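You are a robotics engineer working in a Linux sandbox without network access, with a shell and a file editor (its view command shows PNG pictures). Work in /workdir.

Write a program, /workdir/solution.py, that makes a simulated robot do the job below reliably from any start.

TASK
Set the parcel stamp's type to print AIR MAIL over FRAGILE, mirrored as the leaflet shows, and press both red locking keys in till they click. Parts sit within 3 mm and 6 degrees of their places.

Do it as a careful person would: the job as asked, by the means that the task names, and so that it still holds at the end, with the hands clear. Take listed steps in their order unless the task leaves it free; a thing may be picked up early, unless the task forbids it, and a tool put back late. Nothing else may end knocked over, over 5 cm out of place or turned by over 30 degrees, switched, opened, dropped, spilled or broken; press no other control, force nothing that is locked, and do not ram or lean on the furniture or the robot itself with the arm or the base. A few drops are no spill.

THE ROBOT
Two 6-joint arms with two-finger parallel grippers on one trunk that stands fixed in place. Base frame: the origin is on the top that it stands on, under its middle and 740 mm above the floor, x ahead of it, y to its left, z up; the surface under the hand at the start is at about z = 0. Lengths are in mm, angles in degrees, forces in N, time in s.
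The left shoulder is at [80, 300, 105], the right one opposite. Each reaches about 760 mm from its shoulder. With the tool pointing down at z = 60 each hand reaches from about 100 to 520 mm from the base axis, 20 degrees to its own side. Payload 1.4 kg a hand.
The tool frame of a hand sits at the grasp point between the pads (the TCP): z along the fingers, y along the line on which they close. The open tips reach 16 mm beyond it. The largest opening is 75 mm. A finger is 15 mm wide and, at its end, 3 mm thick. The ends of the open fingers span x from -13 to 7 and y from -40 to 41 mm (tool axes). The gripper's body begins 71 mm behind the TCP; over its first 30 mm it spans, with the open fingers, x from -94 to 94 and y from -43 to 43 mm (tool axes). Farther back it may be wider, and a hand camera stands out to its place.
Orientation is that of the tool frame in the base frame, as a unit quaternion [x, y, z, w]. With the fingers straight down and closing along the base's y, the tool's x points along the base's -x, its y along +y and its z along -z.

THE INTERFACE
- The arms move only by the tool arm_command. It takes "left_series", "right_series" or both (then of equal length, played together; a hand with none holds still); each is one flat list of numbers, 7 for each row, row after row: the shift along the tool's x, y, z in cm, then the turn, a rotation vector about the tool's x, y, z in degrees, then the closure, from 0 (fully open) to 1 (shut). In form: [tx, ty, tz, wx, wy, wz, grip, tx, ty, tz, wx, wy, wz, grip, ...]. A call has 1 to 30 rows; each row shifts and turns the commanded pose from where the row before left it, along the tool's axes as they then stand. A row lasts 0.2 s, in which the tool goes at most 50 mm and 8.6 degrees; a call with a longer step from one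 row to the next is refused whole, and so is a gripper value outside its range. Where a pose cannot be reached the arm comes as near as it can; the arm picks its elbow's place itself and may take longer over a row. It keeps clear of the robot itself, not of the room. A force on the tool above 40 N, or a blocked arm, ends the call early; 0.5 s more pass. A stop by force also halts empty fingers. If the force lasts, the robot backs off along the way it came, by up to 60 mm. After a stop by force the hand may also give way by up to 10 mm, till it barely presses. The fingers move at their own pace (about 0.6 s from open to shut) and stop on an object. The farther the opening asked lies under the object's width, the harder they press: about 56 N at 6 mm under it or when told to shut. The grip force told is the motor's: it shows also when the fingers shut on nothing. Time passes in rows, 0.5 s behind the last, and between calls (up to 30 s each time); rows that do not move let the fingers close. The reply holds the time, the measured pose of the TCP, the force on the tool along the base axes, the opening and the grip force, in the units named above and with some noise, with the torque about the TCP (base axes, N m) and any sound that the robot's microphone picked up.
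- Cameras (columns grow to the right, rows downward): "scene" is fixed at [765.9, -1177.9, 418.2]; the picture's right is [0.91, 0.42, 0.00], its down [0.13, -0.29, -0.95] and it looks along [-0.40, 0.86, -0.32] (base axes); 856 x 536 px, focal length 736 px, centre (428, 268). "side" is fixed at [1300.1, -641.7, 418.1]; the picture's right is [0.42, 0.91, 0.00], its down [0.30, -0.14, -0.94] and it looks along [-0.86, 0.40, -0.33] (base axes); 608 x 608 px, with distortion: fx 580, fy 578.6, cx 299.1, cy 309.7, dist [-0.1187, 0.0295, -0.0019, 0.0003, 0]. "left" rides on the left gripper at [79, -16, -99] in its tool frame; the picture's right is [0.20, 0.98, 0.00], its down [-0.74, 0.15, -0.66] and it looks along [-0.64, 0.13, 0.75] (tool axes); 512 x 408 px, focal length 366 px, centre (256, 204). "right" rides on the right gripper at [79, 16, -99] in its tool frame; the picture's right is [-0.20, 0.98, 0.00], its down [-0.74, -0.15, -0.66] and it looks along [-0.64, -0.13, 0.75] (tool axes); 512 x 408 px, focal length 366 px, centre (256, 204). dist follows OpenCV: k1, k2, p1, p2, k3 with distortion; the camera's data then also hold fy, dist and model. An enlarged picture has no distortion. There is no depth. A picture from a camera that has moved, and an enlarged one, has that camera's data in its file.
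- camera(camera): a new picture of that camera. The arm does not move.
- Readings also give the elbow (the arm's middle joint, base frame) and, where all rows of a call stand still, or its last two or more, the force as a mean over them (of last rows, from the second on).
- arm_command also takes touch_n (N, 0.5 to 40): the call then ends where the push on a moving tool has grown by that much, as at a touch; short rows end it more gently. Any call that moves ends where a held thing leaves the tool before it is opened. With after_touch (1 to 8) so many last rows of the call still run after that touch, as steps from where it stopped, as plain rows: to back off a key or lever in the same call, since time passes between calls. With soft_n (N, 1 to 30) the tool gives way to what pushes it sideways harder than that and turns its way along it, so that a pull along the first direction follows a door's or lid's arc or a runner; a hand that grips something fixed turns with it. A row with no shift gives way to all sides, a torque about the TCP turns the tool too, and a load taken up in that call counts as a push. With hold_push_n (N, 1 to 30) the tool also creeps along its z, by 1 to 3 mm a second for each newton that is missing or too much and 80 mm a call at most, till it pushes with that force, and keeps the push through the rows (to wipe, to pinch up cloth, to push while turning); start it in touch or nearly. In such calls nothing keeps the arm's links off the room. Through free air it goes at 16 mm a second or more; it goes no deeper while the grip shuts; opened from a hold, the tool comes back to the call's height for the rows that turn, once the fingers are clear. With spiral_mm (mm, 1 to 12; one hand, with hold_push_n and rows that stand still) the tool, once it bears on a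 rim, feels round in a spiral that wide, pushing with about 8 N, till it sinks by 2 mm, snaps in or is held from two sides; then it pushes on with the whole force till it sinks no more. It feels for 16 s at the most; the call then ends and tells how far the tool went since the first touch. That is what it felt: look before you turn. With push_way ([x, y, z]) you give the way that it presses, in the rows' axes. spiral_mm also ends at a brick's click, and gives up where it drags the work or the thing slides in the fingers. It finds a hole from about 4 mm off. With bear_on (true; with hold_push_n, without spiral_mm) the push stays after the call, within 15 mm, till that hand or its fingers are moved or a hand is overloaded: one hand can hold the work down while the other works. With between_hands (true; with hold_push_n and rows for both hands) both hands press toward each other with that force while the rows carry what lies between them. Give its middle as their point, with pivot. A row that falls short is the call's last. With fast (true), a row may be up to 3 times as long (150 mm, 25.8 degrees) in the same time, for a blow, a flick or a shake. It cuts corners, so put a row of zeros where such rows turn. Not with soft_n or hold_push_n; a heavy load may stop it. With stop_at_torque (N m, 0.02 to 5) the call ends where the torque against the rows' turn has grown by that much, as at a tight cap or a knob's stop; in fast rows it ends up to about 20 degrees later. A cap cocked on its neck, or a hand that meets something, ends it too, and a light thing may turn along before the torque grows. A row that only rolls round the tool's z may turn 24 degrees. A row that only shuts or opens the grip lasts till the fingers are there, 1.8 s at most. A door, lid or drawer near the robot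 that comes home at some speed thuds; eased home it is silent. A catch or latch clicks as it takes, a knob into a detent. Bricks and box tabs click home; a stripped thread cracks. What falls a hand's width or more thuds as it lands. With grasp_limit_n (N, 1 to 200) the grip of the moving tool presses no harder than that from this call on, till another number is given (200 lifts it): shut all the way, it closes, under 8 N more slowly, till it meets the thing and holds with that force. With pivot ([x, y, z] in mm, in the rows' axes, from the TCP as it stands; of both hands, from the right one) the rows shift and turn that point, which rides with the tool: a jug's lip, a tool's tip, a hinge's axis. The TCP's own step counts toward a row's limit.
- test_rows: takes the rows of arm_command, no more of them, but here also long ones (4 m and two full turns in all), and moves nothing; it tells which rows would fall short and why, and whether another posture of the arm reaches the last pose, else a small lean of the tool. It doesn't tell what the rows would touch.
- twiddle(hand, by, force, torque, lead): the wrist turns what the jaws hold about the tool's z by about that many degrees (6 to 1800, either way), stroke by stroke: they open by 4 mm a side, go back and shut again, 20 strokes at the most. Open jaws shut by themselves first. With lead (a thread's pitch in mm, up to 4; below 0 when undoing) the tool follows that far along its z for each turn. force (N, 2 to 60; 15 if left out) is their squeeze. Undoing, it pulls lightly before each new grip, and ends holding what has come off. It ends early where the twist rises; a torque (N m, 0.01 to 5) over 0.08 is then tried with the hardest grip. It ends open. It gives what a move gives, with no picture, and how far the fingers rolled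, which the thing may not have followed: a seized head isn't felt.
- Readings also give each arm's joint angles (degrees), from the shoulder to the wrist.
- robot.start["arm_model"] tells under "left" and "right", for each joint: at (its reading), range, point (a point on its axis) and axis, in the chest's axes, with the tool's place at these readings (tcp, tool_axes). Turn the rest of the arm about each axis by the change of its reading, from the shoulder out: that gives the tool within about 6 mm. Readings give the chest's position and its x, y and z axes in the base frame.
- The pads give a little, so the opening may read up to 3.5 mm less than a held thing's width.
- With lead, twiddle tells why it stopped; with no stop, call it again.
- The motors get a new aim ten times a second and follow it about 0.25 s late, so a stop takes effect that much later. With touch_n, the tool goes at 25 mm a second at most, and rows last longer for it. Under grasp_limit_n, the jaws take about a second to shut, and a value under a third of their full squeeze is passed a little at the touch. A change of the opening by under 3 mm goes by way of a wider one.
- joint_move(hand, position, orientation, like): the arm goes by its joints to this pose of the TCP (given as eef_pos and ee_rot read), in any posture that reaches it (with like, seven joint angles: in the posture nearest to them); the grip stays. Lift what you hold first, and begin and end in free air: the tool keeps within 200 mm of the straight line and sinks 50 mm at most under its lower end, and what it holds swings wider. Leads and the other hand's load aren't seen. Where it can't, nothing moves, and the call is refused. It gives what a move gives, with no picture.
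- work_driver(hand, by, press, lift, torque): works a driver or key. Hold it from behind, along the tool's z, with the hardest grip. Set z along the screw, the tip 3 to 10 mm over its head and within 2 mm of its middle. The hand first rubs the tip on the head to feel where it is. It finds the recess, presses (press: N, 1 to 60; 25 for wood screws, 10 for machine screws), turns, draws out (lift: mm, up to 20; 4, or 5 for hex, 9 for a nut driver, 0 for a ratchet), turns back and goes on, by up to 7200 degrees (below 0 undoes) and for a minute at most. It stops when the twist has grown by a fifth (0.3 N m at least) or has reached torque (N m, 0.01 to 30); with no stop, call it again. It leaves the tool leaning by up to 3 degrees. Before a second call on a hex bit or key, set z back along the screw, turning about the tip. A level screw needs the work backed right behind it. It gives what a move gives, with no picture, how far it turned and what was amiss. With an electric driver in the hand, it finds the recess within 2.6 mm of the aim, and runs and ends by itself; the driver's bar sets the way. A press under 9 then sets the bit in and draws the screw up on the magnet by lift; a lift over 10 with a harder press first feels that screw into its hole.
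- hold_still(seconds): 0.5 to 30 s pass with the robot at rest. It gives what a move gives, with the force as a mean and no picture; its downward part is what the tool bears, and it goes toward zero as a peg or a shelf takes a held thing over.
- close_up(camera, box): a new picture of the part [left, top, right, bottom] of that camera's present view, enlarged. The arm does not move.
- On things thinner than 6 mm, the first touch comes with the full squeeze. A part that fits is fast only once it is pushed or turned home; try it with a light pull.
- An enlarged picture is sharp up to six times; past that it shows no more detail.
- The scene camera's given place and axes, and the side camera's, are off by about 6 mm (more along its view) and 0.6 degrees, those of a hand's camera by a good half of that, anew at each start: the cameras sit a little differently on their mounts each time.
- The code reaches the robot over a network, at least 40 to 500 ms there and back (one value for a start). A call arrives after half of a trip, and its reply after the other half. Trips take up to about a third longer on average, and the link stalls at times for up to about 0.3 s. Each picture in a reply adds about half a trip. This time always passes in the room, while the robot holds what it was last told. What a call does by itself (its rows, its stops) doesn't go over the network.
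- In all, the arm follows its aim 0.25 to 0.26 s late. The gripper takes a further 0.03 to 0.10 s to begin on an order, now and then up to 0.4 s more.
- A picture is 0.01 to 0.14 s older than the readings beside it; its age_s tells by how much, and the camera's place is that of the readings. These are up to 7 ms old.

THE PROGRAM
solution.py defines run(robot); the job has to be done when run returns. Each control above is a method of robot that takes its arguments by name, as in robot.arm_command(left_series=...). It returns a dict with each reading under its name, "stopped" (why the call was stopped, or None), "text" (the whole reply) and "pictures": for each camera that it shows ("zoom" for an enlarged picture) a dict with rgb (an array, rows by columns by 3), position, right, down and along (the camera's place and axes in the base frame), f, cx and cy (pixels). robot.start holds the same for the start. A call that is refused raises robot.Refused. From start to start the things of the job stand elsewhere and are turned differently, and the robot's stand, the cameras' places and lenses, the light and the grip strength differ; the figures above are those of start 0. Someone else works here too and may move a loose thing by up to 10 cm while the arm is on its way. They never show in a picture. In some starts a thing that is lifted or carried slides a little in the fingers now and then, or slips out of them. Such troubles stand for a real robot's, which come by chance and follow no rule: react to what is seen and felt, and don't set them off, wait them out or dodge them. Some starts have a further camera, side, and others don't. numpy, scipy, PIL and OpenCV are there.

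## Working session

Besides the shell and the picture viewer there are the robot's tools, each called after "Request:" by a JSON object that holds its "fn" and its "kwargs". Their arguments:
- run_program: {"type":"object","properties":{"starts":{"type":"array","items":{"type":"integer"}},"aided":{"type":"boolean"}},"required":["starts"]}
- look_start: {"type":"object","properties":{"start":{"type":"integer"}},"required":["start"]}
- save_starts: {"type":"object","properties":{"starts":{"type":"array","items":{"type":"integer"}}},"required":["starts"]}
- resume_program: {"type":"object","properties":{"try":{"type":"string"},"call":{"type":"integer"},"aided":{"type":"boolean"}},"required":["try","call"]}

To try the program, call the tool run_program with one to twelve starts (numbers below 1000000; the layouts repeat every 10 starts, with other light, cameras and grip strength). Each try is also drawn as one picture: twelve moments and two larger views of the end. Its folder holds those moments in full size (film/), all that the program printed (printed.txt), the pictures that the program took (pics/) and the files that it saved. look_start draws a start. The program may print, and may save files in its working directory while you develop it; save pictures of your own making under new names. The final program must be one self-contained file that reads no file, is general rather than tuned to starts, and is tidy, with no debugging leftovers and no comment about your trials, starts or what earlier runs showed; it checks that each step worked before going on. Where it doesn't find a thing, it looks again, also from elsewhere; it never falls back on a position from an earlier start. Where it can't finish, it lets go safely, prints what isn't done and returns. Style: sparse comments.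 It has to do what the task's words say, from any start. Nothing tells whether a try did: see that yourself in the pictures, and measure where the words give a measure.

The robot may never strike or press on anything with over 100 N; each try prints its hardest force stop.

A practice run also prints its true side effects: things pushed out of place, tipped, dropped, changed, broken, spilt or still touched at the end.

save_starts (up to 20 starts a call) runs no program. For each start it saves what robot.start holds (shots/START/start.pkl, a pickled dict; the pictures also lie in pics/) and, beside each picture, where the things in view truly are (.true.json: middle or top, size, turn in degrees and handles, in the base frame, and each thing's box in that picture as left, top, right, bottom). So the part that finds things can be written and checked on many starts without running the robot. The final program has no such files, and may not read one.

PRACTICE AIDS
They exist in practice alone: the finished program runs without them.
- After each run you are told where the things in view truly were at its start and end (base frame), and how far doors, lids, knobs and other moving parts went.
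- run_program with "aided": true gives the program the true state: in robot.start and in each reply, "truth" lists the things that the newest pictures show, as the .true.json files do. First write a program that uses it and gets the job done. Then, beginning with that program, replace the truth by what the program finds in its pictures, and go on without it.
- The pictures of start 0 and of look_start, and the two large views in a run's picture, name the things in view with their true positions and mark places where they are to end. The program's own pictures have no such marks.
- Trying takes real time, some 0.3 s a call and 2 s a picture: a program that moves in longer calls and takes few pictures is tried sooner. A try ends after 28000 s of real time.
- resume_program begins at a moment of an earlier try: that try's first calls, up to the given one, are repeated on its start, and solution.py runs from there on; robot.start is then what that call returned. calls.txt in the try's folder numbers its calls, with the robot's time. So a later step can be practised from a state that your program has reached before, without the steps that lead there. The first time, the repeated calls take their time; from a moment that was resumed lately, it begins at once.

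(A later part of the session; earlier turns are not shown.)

```bash
cd /workdir/src; cat p1*.py p2*.py p3*.py p4*.py
```

```text
"""Sets a parcel stamp's type to AIR MAIL over FRAGILE and locks both rows, with the right arm."""
import copy
import itertools
import math

import cv2
import numpy as np
from scipy.optimize import least_squares
from scipy.spatial.transform import Rotation

norm = np.linalg.norm


# ---------------------------------------------------------------- geometry

def rot(vector):
    return cv2.Rodrigues(np.radians(np.asarray(vector, float)))[0]


def rotvec(R):
    return np.degrees(Rotation.from_matrix(R[:3, :3]).as_rotvec())


def rx(a):
    c, s = math.cos(math.radians(a)), math.sin(math.radians(a))
    return np.array([[1, 0, 0], [0, c, -s], [0, s, c]])


def ry(a):
    c, s = math.cos(math.radians(a)), math.sin(math.radians(a))
    return np.array([[c, 0, s], [0, 1, 0], [-s, 0, c]])


def rz(a):
    c, s = math.cos(math.radians(a)), math.sin(math.radians(a))
    return np.array([[c, -s, 0], [s, c, 0], [0, 0, 1]])


def pose(R=np.eye(3), p=(0, 0, 0)):
    T = np.eye(4)
    T[:3, :3], T[:3, 3] = R, p
    return T


def shift(x=0, y=0, z=0):
    return pose(p=(x, y, z))


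def inv(T):
    return pose(T[:3, :3].T, -T[:3, :3].T @ T[:3, 3])


def apply(T, points):
    return np.asarray(points, float) @ T[:3, :3].T + T[:3, 3]


def gap(A, B):
    """Distance and angle between two poses."""
    return norm(A[:3, 3] - B[:3, 3]), norm(rotvec(A[:3, :3].T @ B[:3, :3]))


def heading(v):
    return math.degrees(math.atan2(v[1], v[0]))


def wrap(angle, period=360):
    return (angle + period / 2) % period - period / 2


def corners(lo, hi):
    return np.array(list(itertools.product(*zip(lo, hi))), float)


# ---------------------------------------------------------------- the right arm's build

BASE = np.array([60., -300, 105])
LOW = np.array([-148., -88, 30, -88, 2, -118])  # the elbow is straight at 13.8, and unsteady near that
HIGH = np.array([173., 118, 175, 88, 178, 118])
DOWN = np.diag([-1., 1, -1])
UPPER_ARM, FOREARM, WRIST_DROP = 264, np.array([245., 0, 60]), 74
WRIST_TO_TCP = np.array([44, 0, 166.3])
FULL_OPENING = 75


def chain(q):
    """The tool's pose, and a point on each joint's axis with that axis."""
    yaw = rz(q[0])
    shoulder = BASE + 20 * yaw[:, 0]
    elbow = shoulder + yaw @ ry(q[1])[:, 2] * UPPER_ARM
    knuckle = elbow + yaw @ ry(q[1] + q[2] - 90) @ FOREARM
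    pitch = yaw @ ry(q[1] + q[2] + q[3] - 180)
    wrist = knuckle - WRIST_DROP * pitch[:, 2]
    R = pitch @ rx(90 - q[4]) @ rz(-q[5]) @ DOWN
    points = np.array([BASE, shoulder, elbow, knuckle, wrist, wrist])
    axes = np.array([yaw[:, 2], yaw[:, 1], yaw[:, 1], yaw[:, 1], -pitch[:, 0], R[:, 2]])
    return pose(R, wrist + R @ WRIST_TO_TCP), points, axes


def fk(q):
    return chain(q)[0]


def ik(T):
    """Joint angles for a pose; one out of reach gives angles out of range."""
    wrist = T[:3, 3] - T[:3, :3] @ WRIST_TO_TCP - BASE
    q0 = heading(wrist)
    R = rz(-q0) @ T[:3, :3] @ DOWN
    pitch = math.atan2(R[0, 2], R[2, 2])
    r = math.hypot(*wrist[:2]) - 20 + WRIST_DROP * math.sin(pitch)
    z = wrist[2] + WRIST_DROP * math.cos(pitch)

    def angle(a, b, opposite):
        return math.degrees(math.acos(min(1, max(-1, (a * a + b * b - opposite ** 2) / (2 * a * b)))))

    span, forearm = math.hypot(r, z), math.hypot(*FOREARM)
    q1 = heading((z, r)) - angle(UPPER_ARM, span, forearm)
    q2 = 180 - angle(UPPER_ARM, forearm, span) + heading(FOREARM[::2])
    lean = math.degrees(math.asin(min(1, max(-1, R[1, 2]))))
    return np.array([q0, q1, q2, math.degrees(pitch) + 180 - q1 - q2, 90 + lean, -heading((R[1, 1], R[1, 0]))])


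def polar(azimuth, radius, height, tilt=0, roll=0):
    """A tool pose about the arm's base; a positive tilt points the fingers outward."""
    turn = rz(azimuth)
    return pose(turn @ ry(-tilt) @ DOWN @ rz(roll), turn[:, 0] * radius + (*BASE[:2], height))


def finger_hulls(opening):
    tip = [(7, 0, 16), (7, 3, 16), (-4, 0, 16), (-4, 3, 16), (7, 0, -15), (7, 9, -15), (-33, 0, -15), (-33, 4, -15)]
    root = [(7, 0, -15), (7, 9, -15), (-33, 0, -15), (7, 0, -60), (7, 24, -45), (7, 27, -60),
            (-52, 0, -35), (-52, 12, -35), (-94, 0, -51), (-94, 25, -60)]
    return [(np.array(hull) + (0, opening / 2, 0)) * (1, side, 1) for hull in (tip, root) for side in (-1, 1)]


# ---------------------------------------------------------------- pictures and edge fitting

def camera_pose(picture):
    return pose(np.column_stack([picture[k] for k in ("right", "down", "along")]), picture["position"])


def sample(image, uv):
    flat = uv.reshape(-1, 2).astype(np.float32)
    grid = np.vstack([flat, np.zeros((-len(flat) % 1024, 2), np.float32)]).reshape(-1, 1024, 2)
    values = cv2.remap(image, grid, None, cv2.INTER_LINEAR).reshape(-1, *image.shape[2:])
    return values[:len(flat)].reshape(uv.shape[:-1] + image.shape[2:])


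class View:
    """A picture of the hand's camera; T is the camera's pose and `free` marks what nothing known hides."""

    def __init__(self, picture, opening):
        self.f, self.c = picture["f"], np.array([picture["cx"], picture["cy"]]) - .5
        self.told = self.T = camera_pose(picture)
        self.opening = opening
        self.log = np.log(cv2.GaussianBlur(picture["rgb"].astype(np.float32), (0, 0), .8) + 10)
        self.free = np.ones(self.log.shape[:2], np.uint8)
        self.screen = None  # boxes that may stand before what is fitted

    @property
    def eye(self):
        return self.T[:3, 3]

    def project(self, points):
        d = (points - self.eye) @ self.T[:3, :3]
        return self.c + self.f * d[..., :2] / np.maximum(d[..., 2:], 1)

    def on_level(self, uv, z):
        uv = (np.asarray(uv, float) - self.c) / self.f
        ray = np.concatenate([uv, np.ones_like(uv[..., :1])], -1) @ self.T[:3, :3].T
        return self.eye + ray * (z - self.eye[2]) / np.minimum(ray[..., 2:], -1e-3)

    def scale(self, point):
        """Pixels per mm at a point."""
        return self.f / max(1, (point - self.eye) @ self.T[:3, 2])

    def outline(self, points, grow=0):
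        """The mask of the convex hull of some points, grown by so many pixels."""
        mask = np.zeros_like(self.free)
        depth = (points - self.eye) @ self.T[:3, 2] - 10
        ahead, behind = points[depth > 0], points[depth <= 0]
        if len(ahead):
            share = (depth[depth > 0, None] / (depth[depth > 0, None] - depth[depth <= 0]))[..., None]
            cut = (ahead[:, None] + share * (behind - ahead[:, None])).reshape(-1, 3)
            hull = cv2.convexHull(self.project(np.vstack([ahead, cut])).round().astype(np.int32))
            cv2.fillPoly(mask, [hull], 1)
            if grow >= 1:
                cv2.polylines(mask, [hull], True, 1, int(2 * grow))
        return mask

    def hide(self, points, grow=0):
        self.free = self.free & (1 - self.outline(points, grow))

    def sees(self, points):
        return sample(self.free.astype(np.float32), self.project(points)) > .99

    def tint(self, white):
        """Redness, yellowness and brightness of each pixel, against the table's."""
        r, g, b = np.moveaxis(self.log - white, -1, 0)
        return r - g, g - b, g


def dots(edges, step):
    """Points along edges (start, end, way to the darker side if known), with their directions and dark sides."""
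    span = edges[:, 1] - edges[:, 0]
    counts = np.maximum(1, np.round(norm(span, axis=1) / step)).astype(int)
    index = np.repeat(np.arange(len(edges)), counts)
    share = np.concatenate([(np.arange(n) + .5) / n for n in counts])
    along = span / norm(span, axis=1, keepdims=True)
    return edges[index, 0] + share[:, None] * span[index], along[index], edges[index, 2]


def edge_normals(view, points, along, dark):
    uv = view.project(points)
    tangent = view.project(points + along) - uv
    normal = tangent[..., ::-1] * (1, -1) / (norm(tangent, axis=-1, keepdims=True) + 1e-9)
    return uv, normal, np.sign(((view.project(points + dark) - uv) * normal).sum(-1))


class EdgeMap:
    """How well a picture supports edges of given directions, within `slack` pixels."""

    def __init__(self, view, channel, slack, faint=.025):
        self.view = view
        gx, gy = (cv2.GaussianBlur(cv2.Sobel(channel, cv2.CV_32F, i, 1 - i) / 8, (0, 0), .7) for i in (1, 0))
        size = np.sqrt(gx ** 2 + gy ** 2 + faint ** 2)
        gx, gy = gx / size * view.free, gy / size * view.free
        kernel = np.ones((int(slack) | 1,) * 2, np.uint8)
        maps = [np.maximum(math.cos(a) * gx + math.sin(a) * gy, 0) ** 8 for a in np.arange(24) * math.pi / 12]
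        self.maps = np.array([cv2.GaussianBlur(cv2.dilate(m, kernel), (0, 0), slack / 2) for m in maps])

    def support(self, points, along, dark):
        uv, normal, sign = edge_normals(self.view, points, along, dark)
        way = np.round(np.arctan2(normal[..., 1], normal[..., 0]) * 12 / math.pi).astype(int) % 24
        last = np.array(self.view.free.shape[::-1]) - 1
        x, y = np.moveaxis(np.clip(uv.round(), 0, last).astype(int), -1, 0)
        seen = (self.view.free[y, x] > 0) & (x > 0) & (y > 0) & (x < last[0]) & (y < last[1])
        strength = np.maximum(self.maps[way, y, x] * (sign <= 0), self.maps[(way + 12) % 24, y, x] * (sign >= 0))
        return strength * seen, seen


def find_edges(view, points, along, dark, reach, colour=None):
    """For each model point: the nearest good edge across it, its normal, its weight, and whether it is in sight.

    With a colour map, an edge that has a dark side is one where that colour ends, whatever the brightness does."""
    uv, normal, sign = edge_normals(view, points, along, dark)
    steps = np.arange(-math.ceil(reach) - 1, math.ceil(reach) + 1.1, .5)
    tangent = normal[:, ::-1] * (-1, 1)
    strip = (uv[:, None, None] + steps[:, None, None] * normal[:, None, None]
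             + np.linspace(-3, 3, 5)[:, None] * tangent[:, None, None])
    profile = sample(view.log, strip).mean(2)
    seen = sample(view.free.astype(np.float32), strip).min(2) > .99
    change = profile[:, 2:] - profile[:, :-2]
    rise = change.sum(2)
    if colour is not None:
        rise = np.gradient(sample(colour, strip).mean(2), axis=1)[:, 1:-1] + .01 * sign[:, None]
        change[sign != 0] = 2.5 * (change - change.mean(2, keepdims=True))[sign != 0]
    size = norm(change, axis=2) * (seen[:, 2:] & seen[:, :-2])
    left, mid, right, steps = size[:, :-2], size[:, 1:-1], size[:, 2:], steps[2:-2]
    peak = (mid >= left) & (mid > right) & (left * right > 0) & (rise[:, 1:-1] * sign[:, None] <= 0)
    best = (peak * mid / (mid + .1) * np.exp(-(steps / reach) ** 2)).argmax(1)
    left, mid, right, peak = (a[np.arange(len(best)), best] for a in (left, mid, right, peak))
    offset = steps[best] + peak * .25 * (right - left) / np.maximum(2 * mid - left - right, 1e-6)
    seen = seen[:, seen.shape[1] // 2]
    if view.screen:
        seen = seen & ~view.screen.screens(view.eye, points)
    return uv + offset[:, None] * normal, normal, seen * peak * mid ** 2 / (mid ** 2 + .035 ** 2), seen


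class Fit:
    """Moves a model's pose T until its edges lie on a picture's. `doubt` is how far T may be off (mm, degrees)."""

    def __init__(self, view, T, model, reaches, step, doubt, axes=np.eye(3), near=1., colour=None):
        self.view, prior = view, T
        frame = np.kron(np.eye(2), axes)
        stiffness = frame @ np.diag(1 / np.square(doubt)) @ frame.T
        for reach in reaches:
            local, along, dark = dots(model(apply(inv(T), view.eye)), step)
            found, normal, weight, seen = find_edges(
                view, apply(T, local), along @ T[:3, :3].T, dark @ T[:3, :3].T, reach, colour)
            for _ in range(3):
                points = apply(T, local)
                uv = view.project(points)
                miss = ((found - uv) * normal).sum(1)
                slope = np.stack([((view.project(points + e) - uv) * normal).sum(1) for e in np.eye(3) / 100], 1) * 100
                J = np.hstack([slope, np.radians(np.cross(points - T[:3, 3], slope))])
                trust = weight / (near ** 2 * (1 + (miss / (.3 * reach + .2)) ** 2) ** 2)
                self.information = J.T @ (J * trust[:, None])
                move = np.linalg.solve(self.information + stiffness, J.T @ (trust * miss) + stiffness @ twist(T, prior))
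                T = pose(rot(move[3:]) @ T[:3, :3], T[:3, 3] + move[:3])
        self.T, self.along, self.seen = T, along, seen
        self.hits = weight * (abs(miss) < near)

    def quality(self, which=True):
        return (self.hits * which).sum() / max(1, (self.seen & which).sum())


def twist(A, B):
    return np.r_[B[:3, 3] - A[:3, 3], rotvec(B[:3, :3] @ A[:3, :3].T)]


def table_colour(views):
    """The commonest colour that is not wood."""
    pixels = np.vstack([view.log[view.free > 0][::23] for view in views])
    redness = pixels[:, 0] - pixels[:, 2]
    return np.median(pixels[redness < np.percentile(redness, 20) + .25], 0)


# ---------------------------------------------------------------- the stamp and the leaflet

# The stamp's frame lies in the middle of its top: x along the rows, y toward the long row.
STAMP_TOP, STAMP_HALF = 76, (85.3, 40)
CHANNEL_DEPTH, CHANNEL_WIDTH = 8, 20.8
CHAMFERS = (2, 1.2)  # of the middle rail and the outer ones
CHANNELS = ((20, 72.6), (-20, 64.4))  # middle line, half length
STAMP_BOXES = (((-85.5, -40, -20), (85.5, 40, 0)), ((-99, -53, -STAMP_TOP), (99, 53, -10)))
LEAFLET_HALF, LEAFLET_HEIGHT, LEAFLET_LEAN = 210, 300, 60
UNKNOWN = (0, 0, 0)


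def stamp_edges(eye):
    (length, width), edges = STAMP_HALF, []
    for s in (-1, 1):
        edges += [((-length, s * width, 0), (length, s * width, 0), UNKNOWN),
                  ((s * length, -width, 0), (s * length, width, 0), UNKNOWN)]
        for middle, half in CHANNELS:
            y = middle + s * CHANNEL_WIDTH / 2
            for a, b, inward in np.array([((-half, y, 0), (half, y, 0), (0, -s, 0)),
                                          ((s * half, middle - 9, 0), (s * half, middle + 9, 0), (-s, 0, 0))]):
                edges.append((a, b, inward))
                if (eye - a) @ inward > .25 * eye[2]:
                    trim, floor = 3 * (b - a) / norm(b - a), (0, 0, -CHANNEL_DEPTH)
                    edges.append((a + trim + floor, b - trim + floor, -inward))
    return np.array(edges, float)


def rail_edges(eye):
    """The stamp as it shows from close by, where the chamfers of its rails stand out."""
    (length, width), edges = STAMP_HALF, []
    walls = [(middle + s * CHANNEL_WIDTH / 2, -s, half) for middle, half in CHANNELS for s in (-1, 1)]
    for y, way, half in walls + [(s * width, s, length) for s in (-1, 1)]:
        chamfer = CHAMFERS[abs(y) > 20]
        lines = [(y - way * chamfer, 0, way)]
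        if (eye[1] - y) * way > -.6 * eye[2]:
            lines.append((y, -chamfer, way * ((eye[1] - y) * way > 0 and half < length)))
        edges += [((-half, y, z), (half, y, z), (0, dark, 0)) for y, z, dark in lines]
    ends = stamp_edges(eye)
    return np.vstack([edges, ends[ends[:, 0, 0] == ends[:, 1, 0]]])


def fit_rails(view, T):
    """The best close fit of the stamp near a pose."""
    px = view.scale(view.on_level(np.array(view.free.shape[::-1]) / 2, STAMP_TOP))
    fits = [Fit(view, T @ shift(0, y, z), rail_edges, [max(2, px * mm) for mm in (1.5, 1, .7, .5)], 2.5,
                (2, 2, 1.5, .2, .2, .6), T[:3, :3], max(1, .25 * px))
            for y, z in itertools.product((0, -1.6, 1.6, -3.2, 3.2), (0, -3, 3))]
    return max(fits, key=lambda fit: fit.hits.sum())


def stamp_merit(fit):
    across = abs(fit.along[:, 1]) > .5
    return ((fit.hits - .4 * fit.seen) * (1 + 2 * across)).sum()


def fully_seen(fit):
    across = abs(fit.along[:, 1]) > .5
    return fit.quality() > .65 and fit.quality(across) > .7 and fit.seen.mean() > .6 and fit.seen[across].mean() > .5


def wood_patch(view, white):
    """Pixels of the largest dark brown patch."""
    red, yellow, _ = view.tint(white)
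    wood = ((red > .2) & (red < .9) & (yellow > 0) & (yellow < red)).astype(np.uint8) & view.free
    count, labels, stats, _ = cv2.connectedComponentsWithStats(cv2.morphologyEx(wood, cv2.MORPH_OPEN, np.ones((5, 5))))
    if count < 2:
        return np.zeros((0, 2), int)
    return np.argwhere(labels == 1 + stats[1:, cv2.CC_STAT_AREA].argmax())[:, ::-1]


def grain_heading(view, patch):
    """The heading of the edges in a patch on the stamp's top, modulo 90 degrees."""
    gx, gy = (cv2.Sobel(view.log[..., 1], cv2.CV_32F, i, 1 - i)[patch[:, 1], patch[:, 0]] for i in (1, 0))
    size = np.hypot(gx, gy) + 1e-6
    way = view.on_level(patch + np.c_[-gy, gx] / size[:, None], STAMP_TOP) - view.on_level(patch, STAMP_TOP)
    return np.degrees(np.angle(np.minimum(size, .5) ** 2 @ np.exp(4j * np.arctan2(way[:, 1], way[:, 0])))) / 4


def search_stamp(view, guesses, span):
    """The best fit of the empty stamp within `span` mm of some guessed poses."""
    support, tries = EdgeMap(view, view.log.sum(2) * .6, 5).support, []
    grid = np.array(list(itertools.product(np.arange(-span, span + 1, 3.5), np.arange(-span, span + 1, 3.), [0])))
    for T in guesses:
        points, along, dark = (a @ T[:3, :3].T for a in dots(stamp_edges(apply(inv(T), view.eye)), 14))
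        for farther in (.93, .965, 1, 1.035, 1.07):
            places = view.eye + (apply(T, grid) - view.eye) * farther
            strength, seen = support(places[:, None] + points, along, dark)
            score = (strength - .3 * seen).sum(1)
            tries.append((score.max(), pose(T[:3, :3], places[score.argmax()])))
    tries.sort(key=lambda t: -t[0])
    fits = [Fit(view, T, stamp_edges, (8, 6, 4, 3, 2, 2), 4, [30] * 3 + [10] * 3) for _, T in tries[:2 + len(guesses)]]
    return max(fits, key=stamp_merit)


def leaflet_corners():
    """In the frame at the middle of its lower edge, x along that edge and y away from the reader."""
    up = rx(LEAFLET_LEAN)[:, 1] * LEAFLET_HEIGHT
    return np.array([(s * LEAFLET_HALF, 0, 2) + h * up for s, h in ((-1, 0), (1, 0), (1, 1), (-1, 1))])


def search_leaflet(views, stamp):
    """The leaflet's pose and the share of its outline that the pictures confirm."""
    a, b, c, d = leaflet_corners()
    outline = np.array([(a, b, (0, -1, 0)), (b, c, (1, 0, 0)), (c, d, UNKNOWN), (d, a, (-1, 0, 0))], float)
    maps = [EdgeMap(view, view.log[..., 0], 5, .02) for view in views]

    def rate(poses, edges):
        poses = np.array(poses)
        turned = [np.einsum("hij,nj->hni", poses[:, :3, :3], part) for part in dots(edges, 20)]
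        turned[0] += poses[:, None, :3, 3]
        strength, seen = np.sum([m.support(*turned) for m in maps], 0).sum(2)
        return strength - .25 * seen, strength / np.maximum(seen, 30)

    ground = stamp @ shift(z=-STAMP_TOP)
    lines = [ground @ pose(rz(turn)) @ shift(y=depth) for turn in np.arange(-36, 37, 1.5) for depth in range(80, 420, 4)]
    score, _ = rate(lines, outline[:1])
    poses = [lines[i] @ shift(x) for i in np.argsort(-score)[:25] for x in range(-320, 321, 4)]
    score, _ = rate(poses, outline)
    poses = [poses[score.argmax()] @ pose(rz(turn), (x, y, 0))
             for turn in (-1, -.5, 0, .5, 1) for x in range(-6, 7, 2) for y in range(-4, 5, 2)]
    score, share = rate(poses, outline)
    return poses[score.argmax()], share[score.argmax()]


# ---------------------------------------------------------------- from the arm's readings to its true pose

def finger_tips(views):
    """Pixels of the two fingertips, from many pictures in which only the fingers stay dark; None if unclear."""
    lightest = np.exp(np.percentile([view.log[..., 0] for view in views], 85, axis=0))
    dark = lightest < .6 * np.median(lightest[300:340, 100:150]) + .4 * np.median(lightest[:90])
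    labels = cv2.connectedComponents(dark.astype(np.uint8))[1]
    tips = []
    for (left, right), root in (((110, 210), (320, 130)), ((320, 410), (300, 450))):
        rows, columns = np.nonzero(labels[:, left:right] == labels[root])
        if not dark[root] or not 100 < rows.min() < 210:
            return None
        top = rows <= rows.min() + 4
        tips.append((left + columns[top].mean(), rows[top].mean()))
    return np.array(tips)


class Calibration:
    """The joints' offsets, the camera's seat on the hand, and the stamp's place."""

    SPREAD = np.array([3] * 5 + [.35] * 3 + [2.5] * 3)

    def __init__(self, told_mount):
        self.told_mount = told_mount
        self.adopt(np.zeros(len(self.SPREAD)))

    def adopt(self, x):
        self.x, self.offsets = x, np.r_[0, x[:5]]
        self.mount = self.told_mount @ pose(rot(x[5:8]), x[8:11])

    def true(self, told):
        return fk(ik(told) + self.offsets)

    def camera(self, view):
        return self.true(view.told @ inv(self.told_mount)) @ self.mount

    def solve(self, fits, tips=None):
        """Adjusts itself to fits of the stamp from many postures; gives the stamp's pose and each fit's misfit."""
        floor = np.diag(np.square([.5] * 3 + [.15] * 3))
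        weights = [np.linalg.inv(np.linalg.cholesky(np.linalg.inv(fit.information) / 4 + floor)) for fit in fits]
        angles = [ik(fit.view.told @ inv(self.told_mount)) for fit in fits]
        view = fits[0].view

        def stamp_of(x):
            return pose(rz(x[-1]), (x[-3], x[-2], STAMP_TOP))

        def misfits(x):
            self.adopt(x[:-3])
            misses = [weight @ twist(fit.T, fit.view.T @ inv(fk(q + self.offsets) @ self.mount) @ stamp_of(x))
                      for fit, weight, q in zip(fits, weights, angles)]
            if tips is not None:
                points = [(5.2, .8 + side * (view.opening / 2 + 2), 15.3) for side in (-1, 1)]
                misses.append((view.project(apply(view.T @ inv(self.mount), points)) - tips).ravel() / .7)
            return np.concatenate(misses + [x[:-3] / self.SPREAD])

        first = self.camera(view) @ inv(view.T) @ fits[0].T
        start = np.r_[self.x, first[:2, 3], heading(first[:, 0])]
        x = least_squares(misfits, start, loss="soft_l1", f_scale=2, max_nfev=30, ftol=1e-4).x
        return stamp_of(x), norm(misfits(x)[:6 * len(fits)].reshape(-1, 6), axis=1)
```

```bash
cd /workdir/src; cat p5*.py p6*.py p7*.py
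```

```text
# ---------------------------------------------------------------- type blocks and keys

# A part's frame lies in the middle of its body: x along the row, y toward its letter's head, z out of its face.
KEY, BLANK = "key", "blank"
TYPE_SIZE, KEY_SIZE, LETTER_RISE = np.array([16., 20, 21]), np.array([14., 20, 20]), 2
HALO = .1  # a part's colour seems to reach this far beyond it
BEVEL, PLATE = [(-.3, 0), (0, -.3)], [(0, -.3), (-.35, .35)]  # profiles of edges
TYPE_FOOT, KEY_FOOT = [(-1, 0), (0, -1.5)], [(-1.4, 0), (0, -2.3)]
SPINE, BOWL = [(1, -1), (1, 1)], [(1, 1), (-.2, 1), (-.8, .78), (-1, .45), (-.8, .13), (-.2, -.05), (1, -.05)]
STROKES = {  # mirrored, as on the type; T, Y and P are spares
    "A": [[(-1.04, -1), (0, 1), (1.04, -1)], [(-.7, -.38), (.7, -.38)]],
    "E": [[(-.92, 1), (.92, 1), (.92, -1), (-.92, -1)], [(.92, 0), (-.5, 0)]],
    "F": [[(-.92, 1), (.92, 1), (.92, -1)], [(.92, 0), (-.5, 0)]],
    "G": [[(-.9, .52), (-.55, .87), (0, 1), (.55, .87), (.93, .45), (1.04, 0), (.93, -.45), (.55, -.87), (0, -1),
           (-.55, -.87), (-.95, -.5), (-.95, -.12), (-.1, -.12)]],
    "I": [[(0, -1), (0, 1)]],
    "L": [[(-.92, -1), (.92, -1), (.92, 1)]],
    "M": [[(1.16, -1), (1.16, 1), (0, -.4), (-1.16, 1), (-1.16, -1)]],
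    "P": [SPINE, BOWL],
    "R": [SPINE, BOWL, [(0, -.05), (-1, -1)]],
    "T": [[(0, -1), (0, 1)], [(-1.1, 1), (1.1, 1)]],
    "Y": [[(0, -1), (0, 0)], [(-1.05, 1), (0, 0), (1.05, 1)]]}
LETTER_HALF, STROKE_WIDTH = np.array([4.5, 6.6]), 2


def size_of(kind):
    return KEY_SIZE if kind == KEY else TYPE_SIZE


def face_corners(size, axis, side):
    return np.roll([(side, -1, -1), (side, 1, -1), (side, 1, 1), (side, -1, 1)], axis, 1) * size / 2


def facing_sides(size, eye, least=0.):
    return [(axis, side) for axis in range(3) for side in (-1, 1) if side * eye[axis] - size[axis] / 2 > least * norm(eye)]


def foot_of(size):
    return KEY_FOOT if size is KEY_SIZE else TYPE_FOOT


def cuboid_edges(size, lettered):
    profiles = {(2, -1): foot_of(size), (2, 1): PLATE if lettered else BEVEL}

    def edges(eye):
        wide, found = facing_sides(size, eye, .08 if size is KEY_SIZE else 0), []  # a key's gloss hides grazed faces
        for first, second in itertools.combinations(itertools.product(range(3), (-1, 1)), 2):
            (a, s), (b, t), shown = first, second, [first in wide, second in wide]
            if a == b or not any(shown):
                continue
            across = np.eye(3)[[a, b]] * [[s], [t]]
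            corner = across.sum(0) * (size / 2 + HALO)
            sight = across @ (eye - corner) / norm(across @ (eye - corner))
            profile = np.array(profiles.get(second, BEVEL))
            outward = sight[::-1] * np.where(shown, -1, 1)
            offset, bare = profile[(profile @ outward).argmax()], across[1 - shown.index(True)]
            if lettered and second == (2, 1) and shown[1]:
                if sight[0] < -.55:
                    continue  # the letter stands out over this edge
                offset, bare = ((-.3, 0), across[1]) if sight[0] > .15 else (offset, UNKNOWN)
            elif all(shown):
                if abs(sight).min() < .2 or second == (2, -1):
                    continue
                offset, bare = profile.mean(0), UNKNOWN
            along = np.eye(3)[3 - a - b] * (size / 2 - 1.5)
            found.append((corner + offset @ across - along, corner + offset @ across + along, bare))
        return np.array(found, float)
    return edges


def part_colours(view, white):
    """How much each pixel looks like a block's bare side, and like a key."""
    red, yellow, _ = view.tint(white)
    tan = np.clip((yellow - .07) / .08, 0, 1) * np.clip((.6 * yellow + .08 - red) / .06, 0, 1)
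    return tan, np.clip((red - abs(yellow) - .3) / .15, 0, 1)


def turned_faces(faces, turn):
    return {(int(abs(turn[axis]).argmax()), int(side * turn[axis].sum())) for axis, side in faces}


class Part:
    """A block or key. `kind` is None for a block that has shown no letter; `bare` holds the faces seen without one."""

    def __init__(self, kind, T):
        self.kind, self.T, self.bare = kind, T, set()
        self.setbacks = self.looks = 0

    @property
    def size(self):
        return size_of(self.kind)

    @property
    def place(self):
        return self.T[:3, 3]

    @property
    def bottom(self):
        return self.place[2] - abs(self.T[2, :3]) @ self.size / 2

    def at(self, T):
        return Part(self.kind, T)

    def box(self):
        return self.T, -self.size / 2, self.size / 2 + (0, 0, 0 if self.kind in (KEY, BLANK) else LETTER_RISE)

    def corners(self):
        return apply(self.T, corners(*self.box()[1:]))

    def frames(self):
        """The poses in which the part is just the same."""
        return [self.T @ pose(rz(turn)) for turn in ((0, 180) if self.kind in (KEY, BLANK, "I") else (0,))]

    def unseen_faces(self):
        """The normals of the faces that may still bear a letter, the most upward first."""
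        faces = [side * self.T[:3, axis] for axis in (1, 2) for side in (-1, 1) if (axis, side) not in self.bare]
        return np.array(sorted(faces, key=lambda normal: -normal[2])).reshape(-1, 3)

    def face_toward(self, way):
        """Takes that side for its face which looks most nearly this way."""
        turn = max((rx(roll).round() for roll in (0, 90, 180, 270)), key=lambda R: way @ self.T[:3, :3] @ R[:, 2])
        self.T, self.bare = self.T @ pose(turn), turned_faces(self.bare, turn)

    def adopt(self, reading):
        """Takes over a new reading, and keeps what is known of hidden faces if it lies as before."""
        turn = (reading.T[:3, :3].T @ self.T[:3, :3]).round()
        same = abs(turn[0, 0]) == 1 and norm(turn @ turn.T - np.eye(3)) < .1
        shown = turned_faces(reading.bare, turn)
        if reading.kind in (None, KEY) and same and (self.kind in (None, BLANK, KEY) or (2, 1) not in shown):
            self.T, self.bare = reading.T @ pose(turn), self.bare | shown
        else:
            self.kind, self.T, self.bare = reading.kind, reading.T, reading.bare


def paint(canvas, uv, value):
    cv2.fillConvexPoly(canvas, (uv * 16).round().astype(np.int32), value, shift=4)


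def colour_pattern(uv_of, shape, size, eye, lettered):
    """Weights that reward a part's colour on its bare faces and count it against the letter's face and the rim."""
    pattern = np.zeros(shape, np.float32)
    paint(pattern, cv2.convexHull(uv_of(corners(-size / 2 - 1.5, size / 2 + 1.5)).astype(np.float32))[:, 0], -.5)
    for face in facing_sides(size, eye):
        paint(pattern, uv_of(face_corners(size, *face)), -1 if lettered and face == (2, 1) else 2)
    return pattern


def rough_poses(view, colour, seed, level, is_key, reach):
    """Poses (with whether a letter shows) of a part resting at some level near a point, by its colour alone."""
    size, fine, half = size_of(KEY if is_key else None), 1.7, 36
    middle = view.project(seed)
    seed = view.on_level(middle, level + 10)
    ratio, span = view.scale(seed) / fine, half + int(reach * fine)
    grid = middle + np.moveaxis(np.mgrid[-span:span + 1, -span:span + 1][::-1], 0, -1) * ratio
    patch = .5 + sample(cv2.GaussianBlur((colour - .5) * view.free, (0, 0), ratio / 2), grid)
    rests = [(np.eye(3), False, 180), (ry(90), False, 90 if is_key else 180)]
    if not is_key:
        rests += [(rx(90), False, 180), (np.eye(3), True, 180), (ry(90), True, 360), (rx(90), True, 360)]
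    found = []
    for rest, lettered, period in rests:
        tries = []
        for turn in np.arange(0, period, 7.5):
            T = pose(rz(turn) @ rest, seed)
            eye = apply(inv(T), view.eye)
            if lettered and (2, 1) not in facing_sides(size, eye):
                continue
            pattern = colour_pattern(lambda points: half + (view.project(apply(T, points)) - middle) / ratio,
                                     (2 * half + 1,) * 2, size, eye, lettered)
            _, score, _, at = cv2.minMaxLoc(cv2.matchTemplate(patch, pattern, cv2.TM_CCORR) - float((pattern == 2).sum()))
            T[:3, 3] = view.on_level(middle + (np.array(at) + half - span) * ratio, level + abs(rest[2]) @ size / 2)
            tries.append((score, turn, T))
        tries.sort(key=lambda t: -t[0])
        others = [t for t in tries if abs(wrap(t[1] - tries[0][1], period)) > 25]
        found += [(score, T, lettered) for score, _, T in tries[:1] + others[:1]]
    best = max(score for score, _, _ in found)
    return [(T, lettered) for score, T, lettered in found if score > max(0, .7 * best - 30)]


def colour_match(view, colour, T, size, lettered):
    pattern = colour_pattern(lambda points: view.project(apply(T, points)), colour.shape, size,
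                             apply(inv(T), view.eye), lettered) * view.free
    bare = (pattern == 2).sum()
    return ((pattern * colour).sum() - bare) / (bare + 15 * view.scale(T[:3, 3]) ** 2)


def spill(view, colour, T, size):
    """How much of a part's colour lies in a ring around it."""
    points, px = apply(T, corners(-size / 2, size / 2)), view.scale(T[:3, 3])
    ring = (view.outline(points, 6 * px) - view.outline(points, 2 * px)) * view.free
    return (colour * ring).sum() / max(1, ring.sum())


def face_picture(view, T):
    """The brightness of a block's face at the letter's height, four pixels to the mm, x to the right and y up."""
    y, x = np.mgrid[9.5:-9.6:-.25, -7.5:7.6:.25]
    return sample(view.log[..., 1], view.project(apply(T, np.dstack([x, y, 0 * x + TYPE_SIZE[2] / 2 + LETTER_RISE / 2]))))


def fit_cuboid(view, colour, T, size, lettered, doubt=(8, 8, 5, .6, .6, 8), axes=np.eye(3)):
    px = view.scale(T[:3, 3])
    return Fit(view, T, cuboid_edges(size, lettered), [max(2.5, px * mm) for mm in (2.5, 1.6, 1.1, .8, .7)], 1.2,
               doubt, axes, max(1, .3 * px), cv2.GaussianBlur(colour, (0, 0), 1.5))


def read_letter(view, T):
    """The letter on a block's face and the block's pose with y toward the letter's head; None if unclear."""
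    face = np.exp(face_picture(view, T))
    eye = apply(inv(T), view.eye) - (0, 0, TYPE_SIZE[2] / 2)
    sweep = np.clip(eye[:2] / max(eye[2], 1), -3, 3) * LETTER_RISE / 2
    readings = []
    for letter, strokes in STROKES.items():
        for way in (1,) if letter == "I" else (1, -1):
            drawn = np.ones((71, 55), np.float32)
            for stroke, along in itertools.product(strokes, np.linspace(-1, 1, 5)):
                uv = (way * np.array(stroke) * LETTER_HALF + along * sweep) * (4, -4) + (27, 35)
                cv2.polylines(drawn, [(uv * 16).round().astype(np.int32)], False, 0, int(4 * STROKE_WIDTH), shift=4)
            match = cv2.matchTemplate(face, cv2.GaussianBlur(drawn, (0, 0), 1.2), cv2.TM_CCOEFF_NORMED).max()
            readings.append((match, letter, way))
    (best, letter, way), (second, _, _) = sorted(readings)[:-3:-1]
    ink, ground = np.percentile(face[8:-8, 8:-8], (8, 92))
    in_sight = view.sees(apply(T, face_corners(TYPE_SIZE * (.7, .8, 1), 2, 1))).all() and eye[2] > .35 * norm(eye)
    if in_sight and best > .78 and best - second > .05 and ink < .6 * ground:
        return letter, T @ pose(rz(90 - 90 * way))
    return None


def read_part(view, white, seed, level, is_key, reach=12):
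    """The part that best explains a close-up near a point, or None."""
    colour, size = part_colours(view, white)[is_key], size_of(KEY if is_key else None)
    best, found = 1.15, None
    for T, lettered in rough_poses(view, colour, seed, level, is_key, reach):
        fit = fit_cuboid(view, colour, T, size, lettered)
        if fit.quality() < .8 and level > 3:  # it may rest on a rib or a rail
            tilted = fit_cuboid(view, colour, T, size, lettered, (8, 8, 5, 8, 8, 8))
            fit = tilted if tilted.quality() > max(.75, fit.quality() + .15) else fit
        letter = read_letter(view, fit.T) if lettered else None
        score = fit.quality() + colour_match(view, colour, fit.T, size, lettered) + (.25 if letter else -.1 * lettered)
        if score > best and fit.seen.mean() > .6 and (letter or fit.quality() - spill(view, colour, fit.T, size) > .55):
            best, found = score, Part(*letter or (KEY if is_key else None, fit.T))
            for face in facing_sides(size, apply(inv(found.T), view.eye), .25):
                points = apply(found.T, face_corners(size - 4 * (1 - np.eye(3)[face[0]]), *face))
                points = np.vstack([points, (points + points.mean(0)) / 2, points.mean(0)])
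                if (sample(colour * view.free, view.project(points)) > .5).mean() > .8:
                    found.bare.add(face)
    return found


def find_foot(view, white, part):
    """The pose of a key or a blank, rolled so that its chamfered foot lies where the picture shows it."""
    colour, px = cv2.GaussianBlur(part_colours(view, white)[part.kind == KEY], (0, 0), 1.5), view.scale(part.place)

    def merit(T):
        fit = Fit(view, T, cuboid_edges(part.size, False), [max(2.5, px * mm) for mm in (2, 1.4, 1, .7, .5)], 1.2,
                  (4, 4, 4, 1, 1, 3), near=max(.7, .15 * px), colour=colour)
        return fit.quality() + .08 * (T is part.T) - .1 * (T[2, 2] < -.5)

    return max([part.T] + [part.T @ pose(rx(roll)) for roll in (90, 180, 270)], key=merit)


def fit_held(view, white, part):
    """The pose of a part between the fingers, in the tool's frame, and how well that explains the picture."""
    colour, lettered, best = part_colours(view, white)[part.kind == KEY], part.kind in STROKES, (0, part.T)
    axes = view.hand[:3, :3] @ ry(heading(-view.hand[2, 2::-2]))  # z the way in which it may have slid
    clear = copy.copy(view)
    clear.free = np.ones_like(view.free)
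    clear.screen = Boxes([(view.hand @ shift(y=side * (view.opening / 2 + 5)), (-33, -5.3, -60), (7.3, 5.3, 17))
                          for side in (-1, 1)])
    for slide, pitch in sorted(itertools.product((0, -4, 4, -8, 8), (0, -16, 16)), key=np.count_nonzero):
        T = shift(*slide * axes[:, 2]) @ view.hand @ pose(ry(pitch) @ part.T[:3, :3], part.place * (1, 0, 1))
        fit = fit_cuboid(clear, colour, T, part.size, lettered, (.8, .5, 5, .3, 2, .3), axes)
        score = fit.quality() + colour_match(view, colour, fit.T, part.size, lettered)
        if score > best[0] + .02:
            best = score, inv(view.hand) @ fit.T
        if score > 1.65:
            break
    return best[::-1]


# ---------------------------------------------------------------- keeping clear of things

def hand_balls(opening):
    """Balls (x, y, z, radius) in the tool's frame that stand for the hand."""
    balls = []
    for z in (16, 12, 8, 4, 0, -5, -10, -16, -23, -30, -37, -44, -51):
        back = np.interp(z, (-51, -46, -35, 16), (-94, -70, -52, -4))
        thick = np.interp(z, (-45, -15, 0, 16), (25, 10, 6, 3))
        for x in np.linspace(back, 7, 4 if z > -10 else 6):
            balls += [(x, side * (opening / 2 + out), z, 0) for side in (-1, 1) for out in (0, thick)]
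    wide = max(43, opening / 2 + 28)
    balls += [(x, y, -72, 12) for x in np.linspace(-85, -2, 6) for y in np.linspace(9 - wide, wide - 9, 6)]
    balls += [(-44, 0, z, 31) for z in (-100, -125)] + [(86, 17, -109, 19)]
    balls += [(x, x / 5, -112, 9) for x in (0, 15, 30, 45, 60)]
    return np.array(balls, float)


def arm_balls(points, axes):
    elbow, knuckle, wrist = points[2:5]
    balls = [(*(elbow + t * (knuckle - elbow)), 48) for t in np.linspace(0, 1, 7)]
    return np.array(balls + [(*(wrist - d * axes[4]), 38) for d in (-10, 20, 50)])


class Boxes:
    """Things in the way, each as (pose, low corner, high corner)."""

    def __init__(self, boxes, floor=0.):
        self.boxes, self.floor = boxes, floor
        frames = np.array([inv(T @ pose(p=np.add(lo, hi) / 2)) for T, lo, hi in boxes])
        self.turns, self.shifts = frames[:, :3, :3].transpose(0, 2, 1), frames[:, None, :3, 3]
        self.halves = np.array([np.subtract(hi, lo) / 2 for _, lo, hi in boxes])[:, None]

    def distance(self, points):
        beyond = abs(points @ self.turns + self.shifts) - self.halves
        return (norm(np.maximum(beyond, 0), axis=2) + np.minimum(beyond.max(2), 0)).min(0)

    def screens(self, eye, points):
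        """Which of the points are hidden from the eye."""
        start = eye[None] @ self.turns + self.shifts
        way = points @ self.turns + self.shifts - start + 1e-9
        a, b = (-self.halves - start) / way, (self.halves - start) / way
        enter, leave = np.minimum(a, b).max(2), np.maximum(a, b).min(2)
        return ((enter < leave) & (enter < 1) & (leave > 0)).any(0)

    def clearance(self, q, balls):
        """The room left at these joint angles, in mm; the bulky parts must keep 4 mm more than the fingertips."""
        T, points, axes = chain(q)
        hand = np.c_[apply(T, balls[:, :3]), balls[:, 3] + np.interp(balls[:, 2], (-50, -10), (4, 0))]
        every = np.vstack([hand, arm_balls(points, axes)])
        upper_arm = points[1] + np.outer(np.linspace(0, 1, 9), points[2] - points[1])
        own = (norm(hand[:, None, :3] - upper_arm, axis=2).min(1) - hand[:, 3]).min() - 35
        return min(own, (np.minimum(self.distance(every[:, :3]), every[:, 2] - self.floor) - every[:, 3]).min())


def robot_boxes():
    boxes = [(shift(), (-51, -51, 0), (51, 51, 55)), (pose(ry(-13)), (-32, -32, 0), (32, 32, 480)),
             (shift(60, 300), (-70, -110, 60), (70, 280, 450))]
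    for side in (-300, 300):
        boxes += [(shift(60, side), (-36, -100, 0), (36, 100, 20)), (shift(60, side), (-38, -38, 0), (38, 38, 75))]
    return boxes


def leaflet_boxes(T, half=LEAFLET_HALF):
    return [(T @ pose(rx(LEAFLET_LEAN)), (-half - 3, -2, -8), (half + 3, LEAFLET_HEIGHT + 5, 3)),
            (T, (-.75 * half, 65, 0), (.75 * half, 200, 110))]


def joint_steps(a, b, mm=40, degrees=7.5):
    """Joint angles from a to b, so close together that the tool can go from each to the next in one row."""
    count = max(1, math.ceil(abs(b - a).max() / degrees))
    while True:
        steps = np.linspace(a, b, count + 1)
        poses = [fk(q) for q in steps]
        worst = (np.array([gap(A, B) for A, B in zip(poses, poses[1:])]) / (mm, degrees)).max()
        if worst <= 1:
            return list(steps[1:])
        count = math.ceil(count * worst)


def line_steps(A, B, mm=40, degrees=7.5):
    distance, angle = gap(A, B)
    move, count = twist(A, B), max(1, math.ceil(max(distance / mm, angle / degrees) - 1e-6))
    return [pose(rot(move[3:] * t) @ A[:3, :3], A[:3, 3] + move[:3] * t) for t in np.arange(1, count + 1) / count]


# ---------------------------------------------------------------- moving and looking

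class Setback(Exception):
    """A step went wrong; the job may go on after a new look."""


def closure_for(opening):
    return min(1, max(0, 1 - opening / FULL_OPENING))


def series(path, closure):
    steps = [inv(A) @ B for A, B in zip(path, path[1:])]
    return [float(x) for step in steps for x in (*(step[:3, 3] / 10), *rotvec(step), closure)]


class Arm:
    """The right arm. All poses are true ones, as far as the calibration knows."""

    def __init__(self, robot):
        self.robot, self.clicks = robot, 0
        self.note(robot.start)
        self.calibration = Calibration(inv(self.told) @ camera_pose(robot.start["pictures"]["right"]))
        self.aim, self.closure, self.open_view = self.told, 0., None

    def note(self, reply):
        self.told = pose(Rotation.from_quat(reply["right_ee_rot"]).as_matrix(), reply["right_eef_pos"])
        self.opening, self.force = reply["right_opening"], np.array(reply["right_wrist_force"])
        self.clicks += any(sound in reply.get("text", "").lower() for sound in ("click", "snap"))

    @property
    def T(self):
        return self.calibration.true(self.told)

    @property
    def goal(self):
        return self.calibration.true(self.aim)

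    def slack(self, T):
        """Degrees left to the nearest joint limit at a pose."""
        q = ik(T)
        told = q - self.calibration.offsets
        return min((told - LOW).min(), (HIGH - told).min(), q[2] - LOW[2])

    def aims(self, poses):
        return [fk(ik(T) - self.calibration.offsets) for T in poses]

    def allows(self, poses, opening):
        """Whether the robot would go through these poses; it keeps a wide berth from its own body."""
        path = [self.aim] + self.aims(poses[::-math.ceil(len(poses) / 30)][::-1])
        return "fall short" not in self.robot.test_rows(right_series=series(path, closure_for(opening)))["text"]

    def play(self, poses, **options):
        """Runs through the poses, one to a row; gives the reason if the robot stopped early."""
        aims = self.aims(poses)
        aims = [step for A, B in zip([self.aim] + aims, aims) for step in line_steps(A, B, 49, 8.5)]
        for first in range(0, len(aims), 30):
            path = [self.aim] + aims[first:first + 30]
            reply = self.robot.arm_command(right_series=series(path, self.closure), **options)
            self.note(reply)
            stopped = reply["stopped"] or ("out of reach" if "out of reach" in reply["text"] else None)
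            self.aim = self.told if stopped else path[-1]
            if stopped:
                return stopped
        return None

    def line(self, T, mm=40, **options):
        return self.play(line_steps(self.goal, T, mm) + [T], **options)

    def nudge(self, T, **options):
        """Moves by what is missing to a pose, which makes up for the joints' friction and sag."""
        return self.line(T @ inv(self.T) @ self.goal, **options)

    def settle(self, T, within=.5, tries=3):
        """Nudges till the pose is reached, or till something holds the hand back."""
        before = math.inf
        for _ in range(tries):
            miss = max(gap(self.T, T))
            if miss < within or miss > max(2.5, .8 * before) or self.nudge(T):
                break
            before = miss

    def wait(self, seconds):
        self.note(self.robot.hold_still(seconds=seconds))

    def steady(self):
        """Waits while the arm may still swing; a stretched one does so for long."""
        if ik(self.T)[2] < 55:
            self.wait(2)

    def set_jaws(self, opening):
        """The opening for the rows to come."""
        self.closure = closure_for(opening)

    def jaws(self, opening):
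        self.set_jaws(opening)
        self.play([self.goal] * 2)

    def park_left(self):
        start = self.robot.start
        T = pose(Rotation.from_quat(start["left_ee_rot"]).as_matrix(), np.add(start["left_eef_pos"], (0, -600, 0)))
        path = [T] + line_steps(T, polar(0, 170, 150, -5)) + [polar(a, 170, 150, -5) for a in range(8, 89, 8)]
        self.robot.arm_command(left_series=series(path, 0))

    def look(self, box=None):
        reply = self.robot.camera(camera="right") if box is None else self.robot.close_up(camera="right", box=box)
        view = self.locate(View(reply["pictures"]["right" if box is None else "zoom"], self.opening))
        if box is None and self.opening > 70:
            self.open_view = view
        return view

    def locate(self, view):
        view.T = self.calibration.camera(view)
        view.hand = view.T @ inv(self.calibration.mount)
        view.free = np.ones_like(view.free)
        margin = view.f / 366 * (3 if self.calibration.x.any() else 14)
        for hull in finger_hulls(view.opening) + [corners((-94, -43, -84), (7, 43, -64))]:
            view.hide(apply(view.hand, hull), margin)
        return view

    def imagine(self, T):
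        """The frame of the wide picture that the open hand would take at a pose."""
        view = copy.copy(self.open_view)
        view.T = T @ self.calibration.mount
        return view

    def zoom(self, point, span):
        """An enlarged picture, `span` mm high, around a point."""
        view = self.imagine(self.T)
        size = np.array(view.free.shape[::-1])
        half = size * min(.5, max(1 / 12, span * view.scale(point) / size[1] / 2))
        middle = np.clip(view.project(point) + .5, half, size - half)
        return self.look([float(x) for x in np.clip(np.r_[middle - half, middle + half], 0, np.tile(size, 2))])
```

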